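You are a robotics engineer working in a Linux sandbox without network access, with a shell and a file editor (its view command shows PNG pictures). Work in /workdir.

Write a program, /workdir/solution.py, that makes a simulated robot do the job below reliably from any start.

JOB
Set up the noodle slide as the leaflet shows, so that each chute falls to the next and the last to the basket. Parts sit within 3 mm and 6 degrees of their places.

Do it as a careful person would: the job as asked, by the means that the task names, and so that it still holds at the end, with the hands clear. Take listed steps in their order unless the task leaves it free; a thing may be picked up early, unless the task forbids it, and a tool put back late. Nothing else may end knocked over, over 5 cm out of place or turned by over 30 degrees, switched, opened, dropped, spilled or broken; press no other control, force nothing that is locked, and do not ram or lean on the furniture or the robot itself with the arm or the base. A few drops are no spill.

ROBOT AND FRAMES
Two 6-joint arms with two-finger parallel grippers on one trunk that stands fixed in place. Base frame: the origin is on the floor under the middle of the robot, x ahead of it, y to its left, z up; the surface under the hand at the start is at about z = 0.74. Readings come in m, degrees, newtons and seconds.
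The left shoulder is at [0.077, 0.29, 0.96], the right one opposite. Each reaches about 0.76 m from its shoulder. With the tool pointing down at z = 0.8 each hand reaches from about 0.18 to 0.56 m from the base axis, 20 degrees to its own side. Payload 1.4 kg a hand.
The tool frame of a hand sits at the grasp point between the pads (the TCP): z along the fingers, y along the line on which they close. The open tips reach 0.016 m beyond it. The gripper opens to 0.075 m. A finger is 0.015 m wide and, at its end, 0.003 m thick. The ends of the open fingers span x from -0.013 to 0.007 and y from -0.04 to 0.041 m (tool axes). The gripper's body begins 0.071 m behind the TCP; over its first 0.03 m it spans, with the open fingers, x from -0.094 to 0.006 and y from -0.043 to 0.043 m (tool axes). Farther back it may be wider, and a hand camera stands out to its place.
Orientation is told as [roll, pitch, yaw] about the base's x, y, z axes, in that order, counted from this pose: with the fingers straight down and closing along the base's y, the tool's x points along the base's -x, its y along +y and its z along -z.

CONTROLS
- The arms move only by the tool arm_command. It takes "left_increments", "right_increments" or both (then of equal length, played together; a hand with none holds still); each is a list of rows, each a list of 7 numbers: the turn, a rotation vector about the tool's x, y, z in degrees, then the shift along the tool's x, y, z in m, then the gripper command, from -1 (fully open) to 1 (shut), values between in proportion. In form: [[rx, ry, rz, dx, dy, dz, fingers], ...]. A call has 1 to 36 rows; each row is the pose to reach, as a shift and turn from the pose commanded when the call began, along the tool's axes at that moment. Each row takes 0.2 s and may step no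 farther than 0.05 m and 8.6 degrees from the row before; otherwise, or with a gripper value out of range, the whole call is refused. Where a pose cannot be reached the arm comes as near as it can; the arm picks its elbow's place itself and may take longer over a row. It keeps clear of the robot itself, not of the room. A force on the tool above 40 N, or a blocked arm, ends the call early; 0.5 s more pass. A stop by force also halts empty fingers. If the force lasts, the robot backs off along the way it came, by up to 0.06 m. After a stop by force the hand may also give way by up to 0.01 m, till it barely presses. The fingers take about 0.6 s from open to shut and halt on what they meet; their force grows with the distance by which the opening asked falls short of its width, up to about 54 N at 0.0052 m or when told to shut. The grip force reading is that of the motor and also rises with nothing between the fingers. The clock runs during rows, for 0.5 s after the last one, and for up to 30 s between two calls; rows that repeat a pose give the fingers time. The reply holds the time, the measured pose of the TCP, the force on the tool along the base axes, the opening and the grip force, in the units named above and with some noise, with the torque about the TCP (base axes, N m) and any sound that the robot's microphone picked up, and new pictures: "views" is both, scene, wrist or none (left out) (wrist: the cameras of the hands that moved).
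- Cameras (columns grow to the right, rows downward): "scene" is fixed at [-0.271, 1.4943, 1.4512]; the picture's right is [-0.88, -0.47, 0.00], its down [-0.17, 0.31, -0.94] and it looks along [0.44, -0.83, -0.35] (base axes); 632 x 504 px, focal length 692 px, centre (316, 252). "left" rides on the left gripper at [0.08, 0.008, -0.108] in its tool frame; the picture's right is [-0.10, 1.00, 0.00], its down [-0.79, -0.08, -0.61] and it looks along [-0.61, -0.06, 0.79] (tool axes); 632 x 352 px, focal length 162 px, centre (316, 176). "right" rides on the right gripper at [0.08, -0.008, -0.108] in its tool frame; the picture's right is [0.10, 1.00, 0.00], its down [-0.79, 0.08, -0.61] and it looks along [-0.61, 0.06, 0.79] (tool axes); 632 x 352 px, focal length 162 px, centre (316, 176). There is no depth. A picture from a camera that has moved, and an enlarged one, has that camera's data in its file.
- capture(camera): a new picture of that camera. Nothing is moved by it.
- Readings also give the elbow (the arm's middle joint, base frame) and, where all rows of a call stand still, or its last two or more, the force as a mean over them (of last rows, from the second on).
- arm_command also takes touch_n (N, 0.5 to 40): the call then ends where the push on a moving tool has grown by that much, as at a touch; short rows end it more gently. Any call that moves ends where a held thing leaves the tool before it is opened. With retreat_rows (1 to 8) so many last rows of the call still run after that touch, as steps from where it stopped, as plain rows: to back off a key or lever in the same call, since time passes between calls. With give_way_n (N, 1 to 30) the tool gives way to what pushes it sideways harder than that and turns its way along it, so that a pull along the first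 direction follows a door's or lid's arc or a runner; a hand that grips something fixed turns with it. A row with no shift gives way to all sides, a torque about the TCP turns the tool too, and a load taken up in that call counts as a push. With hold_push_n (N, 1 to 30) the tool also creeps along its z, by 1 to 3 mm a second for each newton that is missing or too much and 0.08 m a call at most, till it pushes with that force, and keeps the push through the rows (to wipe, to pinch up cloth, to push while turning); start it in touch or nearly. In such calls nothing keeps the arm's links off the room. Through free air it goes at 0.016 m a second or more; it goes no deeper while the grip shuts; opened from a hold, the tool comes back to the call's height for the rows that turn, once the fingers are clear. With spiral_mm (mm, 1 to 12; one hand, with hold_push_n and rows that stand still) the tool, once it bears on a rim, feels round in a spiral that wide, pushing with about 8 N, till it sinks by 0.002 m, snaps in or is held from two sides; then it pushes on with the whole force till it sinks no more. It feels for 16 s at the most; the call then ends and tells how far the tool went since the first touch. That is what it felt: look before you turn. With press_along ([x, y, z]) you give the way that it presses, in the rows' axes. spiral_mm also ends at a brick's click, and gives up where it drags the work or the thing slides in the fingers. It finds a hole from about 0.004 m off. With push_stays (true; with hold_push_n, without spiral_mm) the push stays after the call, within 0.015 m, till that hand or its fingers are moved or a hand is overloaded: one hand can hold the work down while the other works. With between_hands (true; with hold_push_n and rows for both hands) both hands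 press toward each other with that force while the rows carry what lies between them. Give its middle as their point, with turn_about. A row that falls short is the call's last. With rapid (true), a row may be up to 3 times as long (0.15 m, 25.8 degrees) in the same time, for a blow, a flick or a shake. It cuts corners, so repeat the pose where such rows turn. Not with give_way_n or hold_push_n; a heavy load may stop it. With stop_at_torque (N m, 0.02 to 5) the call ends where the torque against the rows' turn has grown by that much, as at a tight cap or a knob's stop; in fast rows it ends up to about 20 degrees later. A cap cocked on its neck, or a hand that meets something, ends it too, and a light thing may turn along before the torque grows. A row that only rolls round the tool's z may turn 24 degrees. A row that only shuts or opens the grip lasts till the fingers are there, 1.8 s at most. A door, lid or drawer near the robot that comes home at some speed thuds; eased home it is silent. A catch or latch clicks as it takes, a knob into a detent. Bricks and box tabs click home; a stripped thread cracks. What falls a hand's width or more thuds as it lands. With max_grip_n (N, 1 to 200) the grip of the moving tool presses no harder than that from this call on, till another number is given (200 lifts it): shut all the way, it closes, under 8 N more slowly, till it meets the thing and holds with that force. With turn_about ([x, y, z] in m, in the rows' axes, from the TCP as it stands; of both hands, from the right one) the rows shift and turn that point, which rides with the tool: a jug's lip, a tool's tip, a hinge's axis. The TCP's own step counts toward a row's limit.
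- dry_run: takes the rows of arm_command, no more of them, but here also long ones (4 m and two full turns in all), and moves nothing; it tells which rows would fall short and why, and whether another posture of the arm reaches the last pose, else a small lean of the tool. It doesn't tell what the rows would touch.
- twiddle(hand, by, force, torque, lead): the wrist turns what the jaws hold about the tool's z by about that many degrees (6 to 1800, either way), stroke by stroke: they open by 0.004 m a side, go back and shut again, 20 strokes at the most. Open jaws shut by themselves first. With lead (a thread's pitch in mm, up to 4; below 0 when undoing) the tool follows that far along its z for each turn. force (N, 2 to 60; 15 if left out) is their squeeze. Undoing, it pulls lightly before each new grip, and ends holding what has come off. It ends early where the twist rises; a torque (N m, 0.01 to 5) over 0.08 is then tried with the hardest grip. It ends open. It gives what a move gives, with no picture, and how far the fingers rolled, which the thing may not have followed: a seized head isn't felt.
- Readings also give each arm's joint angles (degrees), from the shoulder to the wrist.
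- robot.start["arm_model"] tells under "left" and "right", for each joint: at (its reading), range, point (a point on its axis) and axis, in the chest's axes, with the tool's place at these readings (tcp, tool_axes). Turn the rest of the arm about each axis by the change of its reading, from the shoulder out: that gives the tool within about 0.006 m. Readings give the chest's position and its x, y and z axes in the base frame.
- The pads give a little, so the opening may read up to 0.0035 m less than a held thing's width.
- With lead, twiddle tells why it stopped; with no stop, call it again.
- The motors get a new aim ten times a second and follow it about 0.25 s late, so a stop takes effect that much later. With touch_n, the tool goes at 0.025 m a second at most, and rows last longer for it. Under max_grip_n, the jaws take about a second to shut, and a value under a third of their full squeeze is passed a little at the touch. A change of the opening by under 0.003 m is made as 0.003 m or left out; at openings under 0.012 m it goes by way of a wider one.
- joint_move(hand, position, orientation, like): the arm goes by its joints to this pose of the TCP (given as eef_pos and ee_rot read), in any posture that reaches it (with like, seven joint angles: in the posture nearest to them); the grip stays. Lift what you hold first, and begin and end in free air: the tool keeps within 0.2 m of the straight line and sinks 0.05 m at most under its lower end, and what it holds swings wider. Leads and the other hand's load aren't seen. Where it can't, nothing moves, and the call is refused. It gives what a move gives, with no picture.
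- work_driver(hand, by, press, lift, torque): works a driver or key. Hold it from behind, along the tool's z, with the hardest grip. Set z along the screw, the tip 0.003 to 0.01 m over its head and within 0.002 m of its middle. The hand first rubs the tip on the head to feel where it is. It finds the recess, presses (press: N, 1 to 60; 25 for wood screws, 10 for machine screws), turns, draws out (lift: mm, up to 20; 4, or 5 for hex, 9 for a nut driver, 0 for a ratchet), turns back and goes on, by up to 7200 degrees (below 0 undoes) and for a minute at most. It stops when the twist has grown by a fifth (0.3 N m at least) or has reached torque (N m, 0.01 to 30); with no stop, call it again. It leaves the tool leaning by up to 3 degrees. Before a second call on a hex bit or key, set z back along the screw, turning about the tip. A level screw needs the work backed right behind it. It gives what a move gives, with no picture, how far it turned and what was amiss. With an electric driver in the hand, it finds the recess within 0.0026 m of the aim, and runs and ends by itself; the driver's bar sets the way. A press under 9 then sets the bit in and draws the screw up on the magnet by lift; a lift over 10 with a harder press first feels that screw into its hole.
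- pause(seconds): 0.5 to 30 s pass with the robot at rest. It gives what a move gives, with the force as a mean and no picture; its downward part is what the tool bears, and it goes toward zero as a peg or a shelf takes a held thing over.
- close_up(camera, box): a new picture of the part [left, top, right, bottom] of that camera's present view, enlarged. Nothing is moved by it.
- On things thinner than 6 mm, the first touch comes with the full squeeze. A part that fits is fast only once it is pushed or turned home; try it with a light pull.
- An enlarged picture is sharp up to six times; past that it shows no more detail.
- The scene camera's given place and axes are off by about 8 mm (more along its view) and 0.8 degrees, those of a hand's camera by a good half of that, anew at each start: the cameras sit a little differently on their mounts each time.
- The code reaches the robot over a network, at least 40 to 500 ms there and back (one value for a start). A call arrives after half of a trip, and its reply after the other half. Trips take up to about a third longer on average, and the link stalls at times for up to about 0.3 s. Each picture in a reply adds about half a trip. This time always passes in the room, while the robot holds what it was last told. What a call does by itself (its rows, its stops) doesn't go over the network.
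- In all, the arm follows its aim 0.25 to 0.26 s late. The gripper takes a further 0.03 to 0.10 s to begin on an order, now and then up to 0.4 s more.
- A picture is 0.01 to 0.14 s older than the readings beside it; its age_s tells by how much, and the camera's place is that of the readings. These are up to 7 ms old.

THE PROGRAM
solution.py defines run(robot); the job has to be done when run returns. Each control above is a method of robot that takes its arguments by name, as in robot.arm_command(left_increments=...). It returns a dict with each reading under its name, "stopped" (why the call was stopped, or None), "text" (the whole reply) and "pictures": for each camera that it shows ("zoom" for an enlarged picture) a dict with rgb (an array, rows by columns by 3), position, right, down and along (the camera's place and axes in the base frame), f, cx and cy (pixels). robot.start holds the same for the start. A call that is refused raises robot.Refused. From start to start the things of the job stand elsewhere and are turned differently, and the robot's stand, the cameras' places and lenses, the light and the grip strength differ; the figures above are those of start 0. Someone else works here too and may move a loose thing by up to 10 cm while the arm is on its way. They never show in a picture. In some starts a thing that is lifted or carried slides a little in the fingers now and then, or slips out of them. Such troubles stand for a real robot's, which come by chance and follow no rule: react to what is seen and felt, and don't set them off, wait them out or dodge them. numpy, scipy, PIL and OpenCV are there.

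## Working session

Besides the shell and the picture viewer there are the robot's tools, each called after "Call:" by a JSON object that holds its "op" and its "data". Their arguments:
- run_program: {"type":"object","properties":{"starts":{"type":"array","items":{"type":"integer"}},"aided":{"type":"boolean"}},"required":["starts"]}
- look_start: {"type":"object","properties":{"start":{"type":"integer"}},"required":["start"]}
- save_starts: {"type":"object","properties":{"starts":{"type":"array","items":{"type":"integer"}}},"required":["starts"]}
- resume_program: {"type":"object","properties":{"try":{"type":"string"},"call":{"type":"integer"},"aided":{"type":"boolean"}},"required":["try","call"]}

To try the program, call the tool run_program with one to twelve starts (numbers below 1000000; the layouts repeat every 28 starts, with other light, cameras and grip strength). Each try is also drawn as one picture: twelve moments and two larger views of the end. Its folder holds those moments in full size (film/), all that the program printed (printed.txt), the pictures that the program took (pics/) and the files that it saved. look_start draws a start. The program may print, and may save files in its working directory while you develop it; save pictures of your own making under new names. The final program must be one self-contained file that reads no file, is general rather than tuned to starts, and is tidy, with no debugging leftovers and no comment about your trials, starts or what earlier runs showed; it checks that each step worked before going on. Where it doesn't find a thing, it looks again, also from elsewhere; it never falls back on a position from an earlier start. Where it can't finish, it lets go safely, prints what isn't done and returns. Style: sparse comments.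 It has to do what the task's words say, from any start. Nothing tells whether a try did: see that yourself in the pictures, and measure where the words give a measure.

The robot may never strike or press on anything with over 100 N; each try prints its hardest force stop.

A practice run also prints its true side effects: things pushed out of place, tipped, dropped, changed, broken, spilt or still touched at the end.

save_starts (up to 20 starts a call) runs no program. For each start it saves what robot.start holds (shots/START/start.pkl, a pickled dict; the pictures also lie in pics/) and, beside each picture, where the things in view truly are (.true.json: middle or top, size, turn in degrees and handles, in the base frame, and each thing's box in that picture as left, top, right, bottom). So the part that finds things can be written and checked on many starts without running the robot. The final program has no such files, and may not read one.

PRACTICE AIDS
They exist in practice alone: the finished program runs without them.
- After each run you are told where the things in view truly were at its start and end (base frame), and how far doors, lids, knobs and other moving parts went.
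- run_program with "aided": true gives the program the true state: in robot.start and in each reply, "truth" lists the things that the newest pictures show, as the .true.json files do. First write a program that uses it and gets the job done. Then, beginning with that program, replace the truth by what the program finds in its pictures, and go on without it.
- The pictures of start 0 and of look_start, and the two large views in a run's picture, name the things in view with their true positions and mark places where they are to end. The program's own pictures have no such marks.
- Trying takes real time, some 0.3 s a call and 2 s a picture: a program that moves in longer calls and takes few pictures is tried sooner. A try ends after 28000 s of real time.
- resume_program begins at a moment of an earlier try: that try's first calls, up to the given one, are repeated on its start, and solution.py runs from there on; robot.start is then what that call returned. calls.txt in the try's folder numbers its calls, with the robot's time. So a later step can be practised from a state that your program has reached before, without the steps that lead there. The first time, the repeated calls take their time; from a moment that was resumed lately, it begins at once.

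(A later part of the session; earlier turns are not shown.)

```bash
cd /workdir && cat mk.sh && wc -l src/*.py && cat src/kin.py src/shape.py src/colour.py
```

```text
#!/bin/sh
# mk.sh [final] : builds solution.py
cd /workdir/src
ALL="kin shape colour fit parts arm seek plan job"
if [ "$1" = final ]; then for n in $ALL; do cat $n.py; done | grep -v '#DBG' > ../solution.py
else for n in ${*:-$ALL} dev; do cat $n.py; done > ../solution.py; fi
  128 src/arm.py
   39 src/colour.py
   34 src/dev.py
  322 src/fit.py
  152 src/kin.py
  182 src/parts.py
  104 src/seek.py
  118 src/shape.py
   91 src/xa.py
 1170 total
"""Sets up the noodle slide: finds the parts by their shapes, then fits them one by one."""
import math

import cv2
import numpy as np
from numpy.linalg import inv
from scipy import ndimage, spatial
from scipy.spatial.transform import Rotation

# ---------------------------------------------------------------- geometry

rad, deg = np.radians, np.degrees
EX, EY, EZ = np.eye(3)
TOOL_DOWN = np.diag([-1.0, 1.0, -1.0])
CORNERS = np.array([(x, y, z) for x in (-1, 1) for y in (-1, 1) for z in (-1, 1)])


def rot(v):
    v = np.asarray(v, float)
    return Rotation.from_rotvec(v.reshape(-1, 3)).as_matrix().reshape(v.shape[:-1] + (3, 3))


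def about(axis, angle):
    return rot(np.multiply.outer(angle, axis))


def rotvec(T):
    return Rotation.from_matrix(T[..., :3, :3]).as_rotvec()


def pose(R=np.eye(3), p=(0, 0, 0)):
    T = np.zeros(np.broadcast_shapes(np.shape(R)[:-2], np.shape(p)[:-1]) + (4, 4))
    T[..., :3, :3], T[..., :3, 3], T[..., 3, 3] = R, p, 1
    return T


def shift(x=0.0, y=0.0, z=0.0):
    return pose(p=(x, y, z))


def upright(p, yaw=0.0):
    return pose(about(EZ, yaw), p)


def apply(T, P):
    return np.asarray(P, float) @ T[..., :3, :3].swapaxes(-1, -2) + (T[..., None, :3, 3] if T.ndim > 2 else T[:3, 3])


def norm(v):
    return np.linalg.norm(v, axis=-1)


def unit(v):
    return np.asarray(v, float) / np.maximum(norm(v)[..., None], 1e-12)


def ramp(x, zero, one):
    return np.clip((x - zero) / (one - zero), 0, 1)


def wrap(a, period=2 * math.pi):
    return (a + period / 2) % period - period / 2


def yaw_of(T):
    return np.arctan2(T[..., 1, 0] - T[..., 0, 1], T[..., 0, 0] + T[..., 1, 1])


def tilt_of(T):
    return np.arccos(np.clip(T[..., 2, 2], -1, 1))


def moved(T, d):
    return pose(T[..., :3, :3], T[..., :3, 3] + d)


def nudge(T, d):
    return T @ pose(rot(d[..., 3:]), d[..., :3])


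def offset(A, B):
    D = inv(A) @ B
    return np.concatenate([D[..., :3, 3], rotvec(D)], -1)


def blend(A, B, s):
    return nudge(A, np.multiply.outer(s, offset(A, B)))


def hand_axes(heading, lean, side_lean=0.0):
    """Fingers down, leant forward by `lean`, forward being `heading`."""
    return about(EZ, heading) @ about(EX, side_lean) @ about(-EY, lean) @ TOOL_DOWN


def grid(*axes):
    return np.stack(np.meshgrid(*axes, indexing='ij'), -1).reshape(-1, len(axes))


# -------------------------------------------------------------- kinematics

class Chain:
    """One arm. Angles in radians; zero is upper arm upright, forearm and tool level."""
    UPPER, FORE, FORE_BEND = 0.264, math.hypot(0.245, 0.06), math.atan2(0.245, 0.06)
    LINK, TOOL, OFFSET, SHOULDER = 0.074, 0.1663, 0.044, 0.02
    LOW = rad([-148, -88, -70, -88, -88, -118])
    HIGH = rad([148, 118, 85, 88, 88, 118])
    AXES = np.array([EZ, EY, EY, EY, -EZ, EX])
    POINTS = np.array([[0, 0, 0], [0.02, 0, 0], [0.02, 0, 0.264], [0.265, 0, 0.324],
                       [0.339, 0, 0.324], [0.339, 0, 0.324]])
    HOME = pose(np.array([[0, 0, 1.0], [0, 1, 0], [-1, 0, 0]]), (0.5053, 0, 0.28))

    def __init__(self, sign):
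        self.root = np.array([0.06, 0.3 * sign, 0.96])

    def links(self, q):
        T, out = pose(p=self.root), []
        for axis, point, angle in zip(self.AXES, self.POINTS, np.moveaxis(q, -1, 0)):
            R = about(axis, angle)
            T = T @ pose(R, point - R @ point)
            out.append(T)
        return out

    def fk(self, q):
        return self.links(q)[-1] @ self.HOME

    def jacobian(self, q):
        """The tool's motion, in its own axes, for each joint's."""
        links = self.links(q)
        local = inv(links[-1] @ self.HOME) @ links
        axes = np.einsum('nij,nj->ni', local[:, :3, :3], self.AXES)
        points = apply(local, self.POINTS[:, None])[:, 0]
        return np.c_[np.cross(points, axes), axes].T

    def ik(self, T):
        """Joint angles for tool poses; not numbers beyond the arm's length."""
        x, y, z, p = np.moveaxis(T[..., :3, :], -1, 0)
        wx, wy, wz = np.moveaxis(p - self.TOOL * z - self.OFFSET * x - self.root, -1, 0)
        q1 = np.arctan2(wy, wx)
        c, s = np.cos(q1), np.sin(q1)
        q5 = np.arcsin(np.clip(s * z[..., 0] - c * z[..., 1], -1, 1))
        pitch = np.arctan2(-z[..., 2], c * z[..., 0] + s * z[..., 1])
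        r, h = np.hypot(wx, wy) - self.SHOULDER - self.LINK * np.cos(pitch), wz + self.LINK * np.sin(pitch)
        k = (r * r + h * h - self.UPPER ** 2 - self.FORE ** 2) / (2 * self.UPPER * self.FORE)
        bend = np.arccos(np.where(np.abs(k) < 1, k, np.nan))
        q2 = np.arctan2(r, h) - np.arctan2(self.FORE * np.sin(bend), self.UPPER + self.FORE * k)
        q3 = bend - self.FORE_BEND
        up = np.stack([c * np.sin(pitch), s * np.sin(pitch), np.cos(pitch)], -1)
        q6 = np.arctan2((y * up).sum(-1), -(x * up).sum(-1))
        return np.stack([q1, q2, q3, wrap(pitch - q2 - q3), q5, q6], -1)

    def margin(self, q):
        return np.nan_to_num(np.minimum(q - self.LOW, self.HIGH - q).min(-1), nan=-1.0)


# ------------------------------------------------------------------ shapes

PAINTS = 10
OTHER, GREEN, CREAM, WHITE, BLUE, NAVY, YELLOW, RED, BROWN, BLACK = range(PAINTS)


class Shape:
    """Triangles, which hide things, and edges, which are sought in pictures."""

    def __init__(self, *lofts, sharp=True):
        self.tris, self.paint, self.ends, self.normals, self.inward, self.sides = (
            np.concatenate(column) for column in zip(*lofts))
        bend = (self.normals[:, 0] * self.normals[:, 1]).sum(1)
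        self.crease = (bend < math.cos(rad(28))) & sharp | (self.sides[:, 0] != self.sides[:, 1])
        self.points = np.unique(self.tris.reshape(-1, 3), axis=0)
        self.low, self.high = self.points.min(0), self.points.max(0)
        self.middle = (self.low + self.high) / 2


def loft(rings, paint, ghost=()):
    """Skin over rings (mm). Ghost bands only lend their direction to the edges."""
    A = np.asarray(rings, float) / 1000
    B = np.roll(A, -1, 1)
    bands, n = len(A) - 1, A.shape[1]
    paint = np.asarray(paint)
    paint = np.broadcast_to(paint[:, None] if paint.ndim == 1 else paint, (bands, n))
    normal = unit(np.cross(B[1:] - A[:-1], A[1:] - B[:-1]))
    centre = (A[:-1] + B[:-1] + A[1:] + B[1:]) / 4
    real = np.array([k not in ghost for k in range(bands)])
    tris = np.concatenate([np.stack([A[:-1], B[:-1], B[1:]], 2)[real],
                           np.stack([A[:-1], B[1:], A[1:]], 2)[real]]).reshape(-1, 3, 3)
    tri_paint = np.concatenate([paint[real]] * 2).ravel()
    solid = norm(np.cross(tris[:, 1] - tris[:, 0], tris[:, 2] - tris[:, 0])) > 1e-10

    def pairs(F):
        F = F.reshape(bands, n, -1)
        both = [np.stack([F[:-1], F[1:]], 2), np.stack([np.roll(F, 1, 1), F], 2)[real]]
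        return np.concatenate(both).reshape(-1, 2, F.shape[-1])

    ends = np.concatenate([np.stack([A[1:-1], B[1:-1]], 2), np.stack([A[:-1], A[1:]], 2)[real]]).reshape(-1, 2, 3)
    along = unit(ends[:, 1] - ends[:, 0])[:, None]
    inward = pairs(centre) - ends[:, :1]
    inward = unit(inward - along * (inward * along).sum(2, keepdims=True))
    keep = norm(ends[:, 1] - ends[:, 0]) > 1e-5
    return tris[solid], tri_paint[solid], ends[keep], pairs(normal)[keep], inward[keep], pairs(paint)[keep, :, 0]


def turned(profile, paint, at=(0, 0), ghost=(), n=32):
    a = np.arange(n) * 2 * math.pi / n
    return loft([np.c_[at[0] + r * np.cos(a), at[1] + r * np.sin(a), np.full(n, z)] for r, z in profile], paint, ghost)


def squared(profile, paint, at=(0, 0), ghost=()):
    corners = ((1, -1), (1, 1), (-1, 1), (-1, -1))
    return loft([[(at[0] + i * x, at[1] + j * y, z) for i, j in corners] for x, y, z in profile], paint, ghost)


def peg(half, foot, top, paint, around, at=(0, 0)):
    tip, neck = half - 1.5, top - 2.3
    profile = [(half + 1, half + 1, foot), (half, half, foot), (half, half, neck), (tip, tip, top), (0, 0, top)]
    return squared(profile, [around] + [paint] * 3, at, ghost=[0])


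def pierced(outer, holes, z, paint):
    """A level face (mm) with convex holes."""
    points = np.concatenate([outer] + holes)
    tris = points[spatial.Delaunay(points).simplices]
    for hole in holes:
        tris = tris[spatial.Delaunay(hole).find_simplex(tris.mean(1)) < 0]
    tris = np.concatenate([tris, np.full((len(tris), 3, 1), z)], 2) / 1000
    none = np.zeros((0, 2, 3))
    return tris, np.full(len(tris), paint), none, none, none, np.zeros((0, 2), int)


def cast(origin, rays, tris):
    """Nearest triangle along each ray: its distance in ray lengths, and its index."""
    a, b, c = (tris[:, i] - origin for i in range(3))
    planes = np.stack([np.cross(a, b), np.cross(b, c), np.cross(c, a)])
    volume = (planes[0] * c).sum(1)
    u, v, w = rays.astype(np.float32) @ (planes * np.where(volume < 0, -1, 1)[:, None]).transpose(0, 2, 1).astype(np.float32)
    inside = (u >= 0) & (v >= 0) & (w >= 0) & (np.abs(volume) > 1e-13)
    reach = np.where(inside, np.abs(volume).astype(np.float32) / np.maximum(u + v + w, 1e-20), np.inf)
    nearest = reach.argmin(1)
    return reach[np.arange(len(rays)), nearest], nearest


def solid(half_x, half_y, bottom, top, corner=0.0, at=(0, 0), frame=np.eye(4)):
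    """A block (mm) with rounded upright corners, for keeping clear of."""
    return (frame @ pose(p=np.r_[at, (bottom + top) / 2] / 1000),
            np.array([half_x, half_y, (top - bottom) / 2]) / 1000, corner / 1000)


def rod(radius, bottom, top, at=(0, 0)):
    return solid(radius, radius, bottom, top, radius, at)


def placed(solids, T):
    return [(T @ frame, half, corner) for frame, half, corner in solids]


def distance(points, block):
    frame, half, corner = block
    q = np.abs((points - frame[:3, 3]) @ frame[:3, :3]) - half
    x, y, z = q[..., 0] + corner, q[..., 1] + corner, q[..., 2]
    flat = np.hypot(np.maximum(x, 0), np.maximum(y, 0)) + np.minimum(np.maximum(x, y), 0) - corner
    return np.hypot(np.maximum(flat, 0), np.maximum(z, 0)) + np.minimum(np.maximum(flat, z), 0)


def clearance(centres, radii, solids, most=0.03):
    """The least gap between each row of balls and the solids."""
    least, middle = np.full(len(centres), most), centres.mean(1)
    size = (norm(centres - middle[:, None]) + radii).max(1)
    for block in solids:
        near = np.flatnonzero((distance(middle, block) - size < least) & (least > -0.005))
        least[near] = np.minimum(least[near], (distance(centres[near], block) - radii).min(1))
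    return least


# ----------------------------------------------------------------- colours

def chroma(rgb):
    level = np.log(np.asarray(rgb, np.float32) + 8)
    return level[..., ::2] - level[..., 1:2]


def grey_of(rgb):
    """The camera's colour cast, from the pale things in a whole picture."""
    c = chroma(rgb[::3, ::3]).reshape(-1, 2)
    pale = (np.abs(c).max(1) < 0.25) & (rgb[::3, ::3].mean(2).ravel() > 110)
    if pale.sum() < 200:
        return np.array([0.02, -0.06], np.float32)
    c = c[pale]
    return np.median(c[c[:, 1] > np.percentile(c[:, 1], 50)], 0)


def likeness(rgb, grey):
    """How much each colour looks like each paint, from 0 to 1; the paint is the last axis."""
    c = chroma(rgb) - grey
    hue, depth = np.degrees(np.arctan2(c[..., 1], c[..., 0])), np.hypot(c[..., 0], c[..., 1])
    light = np.asarray(rgb, np.float32).mean(-1)

    def near(middle, half, soft=8):
        return ramp(np.abs(wrap(hue - middle, 360)), half + soft, half)

    out = np.zeros(hue.shape + (PAINTS,), np.float32)
    out[..., GREEN] = near(-118, 21, 6) * ramp(depth, 0.15, 0.35)
    out[..., CREAM] = near(-80, 17) * ramp(depth, 0.03, 0.10) * ramp(depth, 1.1, 0.8) * ramp(light, 25, 50)
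    out[..., WHITE] = np.maximum(ramp(depth, 0.2, 0.1), near(-30, 28) * ramp(depth, 0.42, 0.3)) * ramp(light, 45, 85)
    out[..., BLUE] = near(168, 26) * ramp(depth, 0.05, 0.14) * ramp(light, 8, 20)
    out[..., NAVY] = near(72, 60) * ramp(depth, 0.12, 0.3)
    out[..., YELLOW] = near(-74, 12) * ramp(depth, 0.65, 0.95) * ramp(light, 25, 50)
    out[..., RED] = near(-12, 11) * ramp(depth, 0.35, 0.6)
    out[..., BROWN] = near(-42, 12) * ramp(depth, 0.2, 0.35) * ramp(light, 150, 110)
    out[..., BLACK] = ramp(depth, 0.4, 0.25) * ramp(light, 125, 85)
    return out
```

```bash
cd /workdir && cat src/fit.py
```

```text
# ------------------------------------------------- fitting shapes to pictures

def spread(metres, degrees):
    """Covariance of a pose, along and about its own axes."""
    return np.diag(np.r_[np.broadcast_to(metres, 3), rad(np.broadcast_to(degrees, 3))] ** 2)


def carried(D):
    """Maps a small motion of a frame to that of a frame fixed to it at D."""
    R, (x, y, z), out = D[:3, :3].T, D[:3, 3], np.zeros((6, 6))
    out[:3, :3], out[:3, 3:], out[3:, 3:] = R, R @ np.array([[0, z, -y], [-z, 0, x], [y, -x, 0]]), R
    return out


def felt_at(D, doubt):
    return carried(D) @ doubt @ carried(D).T


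def level_doubt(T, metres, degrees):
    """A doubt given along and about the room's axes, in those of the pose T."""
    return felt_at(pose(T[:3, :3]), spread(metres, degrees))


class Body:
    """A pose, maybe riding on another body."""

    def __init__(self, T, shape=None, parent=None):
        self.T, self.shape, self.parent = T, shape, parent
        self.match, self.seen = 0.0, 0

    def place(self):
        return self.T if self.parent is None else self.parent.place() @ self.T

    def chain(self):
        return [self] + (self.parent.chain() if self.parent else [])

    def step(self, d):
        self.T = nudge(self.T, d)

    def lever(self, place):
        return carried(inv(self.place()) @ place)

    def corners(self, margin=0.0):
        return apply(self.place(), self.shape.middle + CORNERS * (self.shape.high - self.shape.middle + margin))


class View:
    """A picture taken by a camera, which is a body; `screen` holds what of the robot may be in the way."""

    def __init__(self, picture, camera, grey, screen=()):
        self.rgb, self.camera, self.grey, self.screen = picture['rgb'], camera, grey, list(screen)
        self.f, self.centre = picture['f'], np.array([picture['cx'], picture['cy']]) - 0.5
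        self.size = np.array(self.rgb.shape[1::-1])
        self.smooth = cv2.GaussianBlur(self.rgb.astype(np.float32), (0, 0), 0.7)

    def pixels(self, X):
        return self.centre + self.f * X[..., :2] / np.maximum(X[..., 2:], 1e-3)

    def project(self, P):
        return self.pixels(apply(inv(self.camera.place()), P))

    def rays(self, pixels):
        d = (np.asarray(pixels, float) - self.centre) / self.f
        return np.concatenate([d, np.ones(d.shape[:-1] + (1,))], -1)

    def on_level(self, pixels, z):
        T = self.camera.place()
        d = self.rays(pixels) @ T[:3, :3].T
        return T[:3, 3] + d * ((z - T[2, 3]) / np.minimum(d[..., 2:], -1e-6))

    def inside(self, pixels, border=0):
        return ((pixels >= border) & (pixels <= self.size - 1 - border)).all(-1)

    def box_round(self, points):
        """The smallest sharp part of the view that holds the points."""
        p = np.clip(self.project(points), 0, self.size)
        half = self.size / 2 * np.clip((np.ptp(p, axis=0) / self.size).max(), 1 / 6, 1)
        middle = np.clip((p.min(0) + p.max(0)) / 2, half, self.size - half)
        return [int(round(v)) for v in (*(middle - half), *(middle + half))]

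    def trace(self, rays, bodies):
        """Depth and paint of what each ray meets first."""
        depth, paint = np.full(len(rays), np.inf), np.zeros(len(rays), int)
        camera = self.camera.place()
        for body in list(bodies) + self.screen:
            D = inv(body.place()) @ camera
            local = rays @ D[:3, :3].T
            step = 1 / np.where(np.abs(local) < 1e-9, 1e-9, local)
            a, b = (body.shape.low - D[:3, 3]) * step, (body.shape.high - D[:3, 3]) * step
            near = np.flatnonzero(np.maximum(np.minimum(a, b).max(1), 0) <= np.maximum(a, b).min(1))
            for i in np.array_split(near, len(near) // 4000 + 1) if len(near) else ():
                d, tri = cast(D[:3, 3], local[i], body.shape.tris)
                wins = d < depth[i]
                depth[i[wins]], paint[i[wins]] = d[wins], body.shape.paint[tri[wins]]
        return depth, paint


class Outline:
    """Points on a body's visible edges in a view, and the picture's edges near them."""

    def __init__(self, view, body, bodies, spacing=4.0):
        self.view, self.body = view, body
        shape, D = body.shape, inv(view.camera.place()) @ body.place()
        facing = (shape.normals * (inv(D)[:3, 3] - shape.ends[:, :1])).sum(2) > 0
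        rim = facing[:, 0] != facing[:, 1]
        edges = np.flatnonzero(rim | facing.all(1) & shape.crease)
        ends = apply(D, shape.ends[edges])
        length = norm(ends[:, 1] - ends[:, 0]) * view.f / np.maximum(ends[..., 2].min(1), 0.08)
        count = np.ceil(length / spacing).astype(int)
        e = np.repeat(edges, count)
        s = (np.arange(len(e)) - np.repeat(np.cumsum(count) - count, count) + 0.5) / np.repeat(count, count)
        along = shape.ends[e, 1] - shape.ends[e, 0]
        P = shape.ends[e, 0] + s[:, None] * along
        X = apply(D, P)
        p = view.pixels(X)
        tangent = view.pixels(apply(D, P + 1e-4 * unit(along))) - p
        normal = unit(tangent)[:, ::-1] * [1, -1]
        face = np.where(facing[e, 0], 0, 1)
        into = view.pixels(apply(D, P + 1e-4 * shape.inward[e, face])) - p
        normal *= np.where((normal * into).sum(1) > 0, -1, 1)[:, None]
        cell = np.c_[np.floor(p / (0.7 * spacing)), np.round(1.3 * normal)]
        keep = np.flatnonzero((X[:, 2] > 0.03) & view.inside(p, 3))
        if len(keep):
            keep = keep[view.trace(view.rays(p[keep]), bodies)[0] > X[keep, 2] - 0.0008]
            keep = keep[np.unique(cell[keep], axis=0, return_index=True)[1]]
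        faint = ~rim[e] & (shape.sides[e, 0] == shape.sides[e, 1])
        if len(keep):
            i, j = keep[spatial.cKDTree(p[keep]).query_pairs(4.5, output_type='ndarray')].T
            gap = np.abs(((p[i] - p[j]) * normal[i]).sum(1))
            crowded = (np.abs((normal[i] * normal[j]).sum(1)) > 0.9) & (gap > 0.6) & (gap < 3.2)
            keep = keep[~(faint[keep] & np.isin(keep, np.r_[i[crowded], j[crowded]]))]
        self.P, self.p, self.normal, self.rim = P[keep], p[keep], normal[keep], rim[e[keep]]
        beside = np.concatenate([self.p - 2 * self.normal, self.p + 2 * self.normal])
        self.inner, self.outer = view.trace(view.rays(beside), bodies if len(keep) else [])[1].reshape(2, -1)

    def __len__(self):
        return len(self.P)

    def search(self, reach):
        """The likeliest edges on each normal: where they lie, and how well they suit."""
        t = np.arange(-reach - 3, reach + 4, dtype=np.float32)
        line = self.p[:, None] + t[:, None] * self.normal[:, None]
        side = self.normal[:, None, ::-1] * [1, -1]
        colour = sum(cv2.remap(self.view.smooth, (line + k * side).astype(np.float32), None, cv2.INTER_LINEAR,
                               borderMode=cv2.BORDER_REPLICATE) for k in (-1.5, 0, 1.5)) / 3
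        slope = norm(colour[:, 3:-1] - colour[:, 1:-3]) / 2
        before, at, after = slope[:, :-2], slope[:, 1:-1], slope[:, 2:]
        contrast = at / (2.5 + 0.03 * colour[:, 3:-3].mean(2))
        suits = np.where((at > before) & (at >= after), contrast ** 3 / (1 + contrast ** 3), 0)
        suits *= self.paint_suits(colour) * self.view.inside(line[:, 3:-3], 2)
        where = t[3:-3] + 0.5 * (before - after) / np.minimum(before - 2 * at + after, -1e-6)
        best = np.argsort(-suits, axis=1)[:, :5]
        self.where, self.suits = np.take_along_axis(where, best, 1), np.take_along_axis(suits, best, 1)

    def paint_suits(self, colour):
        like, rows = likeness(colour, self.view.grey), np.arange(len(colour))
        inner, outer = self.inner[:, None], self.outer[:, None]
        shade = 0.6 * ramp(colour.max(2), 75, 45)
        within = np.maximum(np.where(inner == OTHER, 0.5, like[rows, 1:-5, self.inner]), shade[:, 1:-5])
        foreign = 1 - like[rows, 5:-1, self.inner] * np.where(np.isin(inner, (WHITE, CREAM, BLACK)), 0.5, 1)
        beyond = np.where(outer == OTHER, foreign, like[rows, 5:-1, self.outer])
        return (0.05 + 0.95 * within) * (0.25 + 0.75 * np.maximum(beyond, shade[:, 5:-1]))

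    def linearise(self):
        """How far each point has moved along its normal, and the derivative by the body's pose."""
        D = inv(self.view.camera.place()) @ self.body.place()
        X = apply(D, self.P)
        z = np.maximum(X[:, 2:], 1e-2)
        g = np.c_[self.normal, -(self.normal * X[:, :2] / z).sum(1)] * self.view.f / z @ D[:3, :3]
        return ((self.view.pixels(X) - self.p) * self.normal).sum(1), np.c_[g, np.cross(self.P, g)]

    def pull(self, now, width):
        """Weight of each point, and the way to the edge that it most likely belongs to."""
        gap = self.where - now[..., None]
        w = self.suits * np.exp(-0.5 * (gap / np.reshape(width, (-1, 1))) ** 2)
        total = w.sum(-1)
        return total / (total + 0.15), (w * gap).sum(-1) / (total + 1e-9)

    def trust(self, width):
        """Neighbouring points err together, so each counts for less than one."""
        return 1 / ((0.5 + 0.3 * width) ** 2 * max(4.0, len(self) / 40))


def outlines_of(views, bodies, sought, reach):
    outlines = [o for o in (Outline(v, b, bodies) for v in views for b in sought) if len(o)]
    for outline in outlines:
        outline.search(reach)
    return outlines


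def grade(sought, outlines):
    for body in sought:
        hits = [o.pull(o.linearise()[0], 1.0)[0][o.rim] > 0.5 for o in outlines if o.body is body]
        body.seen = sum(len(h) for h in hits)
        body.match = float(sum(h.sum() for h in hits) / max(body.seen, 1))


def motion(body, place, free):
    """How a frame at `place` that is fixed to the body moves with each of the free bodies."""
    out = np.zeros((6, 6 * len(free)))
    for link in body.chain() if body else ():
        if link in free:
            k = 6 * free.index(link)
            out[:, k:k + 6] = link.lever(place)
    return out


def fit(views, bodies, sought, free, doubt, reaches, rounds=5):
    """Moves the free bodies till the sought ones suit the views. Gives the step and the new doubt."""
    stiffness, taken = inv(doubt), np.zeros(len(doubt))
    for stage, reach in enumerate(reaches):
        outlines = outlines_of(views, bodies, sought, reach)
        levers = [motion(o.body, o.body.place(), free) - motion(o.view.camera, o.body.place(), free) for o in outlines]
        limits = [1.5 + 2 * np.sqrt(np.abs((J @ (M @ inv(stiffness) @ M.T) * J).sum(1)))
                  for M, (_, J) in zip(levers, map(Outline.linearise, outlines))]
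        last = reaches[stage + 1] / 3 if stage + 1 < len(reaches) else 0.8
        for widest in np.geomspace(reach / 2, last, rounds):
            H, b = stiffness.copy(), -stiffness @ taken
            for outline, M, limit in zip(outlines, levers, limits):
                now, J = outline.linearise()
                width = np.minimum(limit, widest)
                weight, gap = outline.pull(now, width)
                weight *= outline.trust(width)
                H += M.T @ (J.T @ (J * weight[:, None])) @ M
                b += M.T @ (J.T @ (weight * gap))
            doubt = inv(H)
            step = doubt @ b
            taken += step
            for body, d in zip(free, step.reshape(-1, 6)):
                body.step(d)
    grade(sought, outlines)
    return taken, (doubt + doubt.T) / 2


def cast_about(views, bodies, body, doubt, reach, starts=40):
    """Moves one body to the best of the poses that are reached from many starts within its doubt."""
    outlines = outlines_of(views, bodies, [body], reach)
    slopes, stiffness = [o.linearise()[1] for o in outlines], inv(doubt)
    x = np.random.default_rng(0).multivariate_normal(np.zeros(6), doubt, starts)
    x[0] = 0
    for width in np.geomspace(reach / 5, 1.5, 10):
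        H, b = np.tile(stiffness, (starts, 1, 1)), -x @ stiffness
        worth = (x * b).sum(1) / 2
        for outline, J in zip(outlines, slopes):
            weight, gap = outline.pull(x @ J.T, width)
            worth += weight.sum(1) / 2
            weight *= outline.trust(width)
            H += (J.T * weight[:, None]) @ J
            b += (weight * gap) @ J
        x = x + np.linalg.solve(H, b[..., None])[..., 0]
    body.step(x[worth.argmax()])


class Belief:
    """The joint doubt of all uncertain bodies: a Kalman filter on their poses."""

    def __init__(self):
        self.bodies, self.doubt = [], np.zeros((0, 0))

    def rows(self, bodies):
        return np.array([6 * self.bodies.index(b) + k for b in bodies for k in range(6)], int)

    def add(self, body, doubt):
        self.drop(body)
        self.bodies = self.bodies + [body]
        self.doubt = np.pad(self.doubt, (0, 6))
        self.loosen(body, doubt)
        return body

    def drop(self, *bodies):
        others = [b for b in self.bodies if b not in bodies]
        self.bodies, self.doubt = others, self.doubt[np.ix_(*[self.rows(others)] * 2)]

    def loosen(self, body, doubt, keep=1.0):
        rows = self.rows([body])
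        self.doubt[rows] *= keep
        self.doubt[:, rows] *= keep
        self.doubt[np.ix_(rows, rows)] += doubt

    def lever(self, body, frame):
        return motion(body, body.place(), self.bodies) - motion(frame, body.place(), self.bodies)

    def doubt_of(self, body, frame=None):
        M = self.lever(body, frame)
        return M @ self.doubt @ M.T

    def hang(self, body, parent):
        """Gives a body another parent, leaving it where it is."""
        F = np.eye(len(self.doubt))
        F[self.rows([body])] = self.lever(body, parent)
        self.doubt = F @ self.doubt @ F.T
        body.T, body.parent = inv(parent.place()) @ body.place() if parent else body.place(), parent
        self.loosen(body, spread(2e-5, 0.002))

    def freeze(self, body):
        """A copy that stays behind, yet still profits from what is learnt later."""
        copy = self.add(Body(np.eye(4), parent=body), np.zeros((6, 6)))
        self.hang(copy, None)
        return copy

    def save(self):
        return self.bodies, self.doubt.copy(), [dict(vars(b)) for b in self.bodies]

    def restore(self, saved):
        self.bodies, self.doubt = saved[0], saved[1].copy()
        for body, state in zip(self.bodies, saved[2]):
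            vars(body).update(state)

    def fit(self, views, bodies, sought, reaches):
        links = [link for body in [v.camera for v in views] + list(sought) for link in body.chain()]
        free = [b for b in self.bodies if b in links]
        rows = self.rows(free)
        before = self.doubt[np.ix_(rows, rows)]
        taken, after = fit(views, bodies, sought, free, before, reaches)
        gain = np.linalg.solve(before, self.doubt[rows]).T
        for body, d in zip(self.bodies, (gain @ taken).reshape(-1, 6)):
            if body not in free:
                body.step(d)
        self.doubt = self.doubt - gain @ (before - after) @ gain.T
        self.doubt = (self.doubt + self.doubt.T) / 2
```

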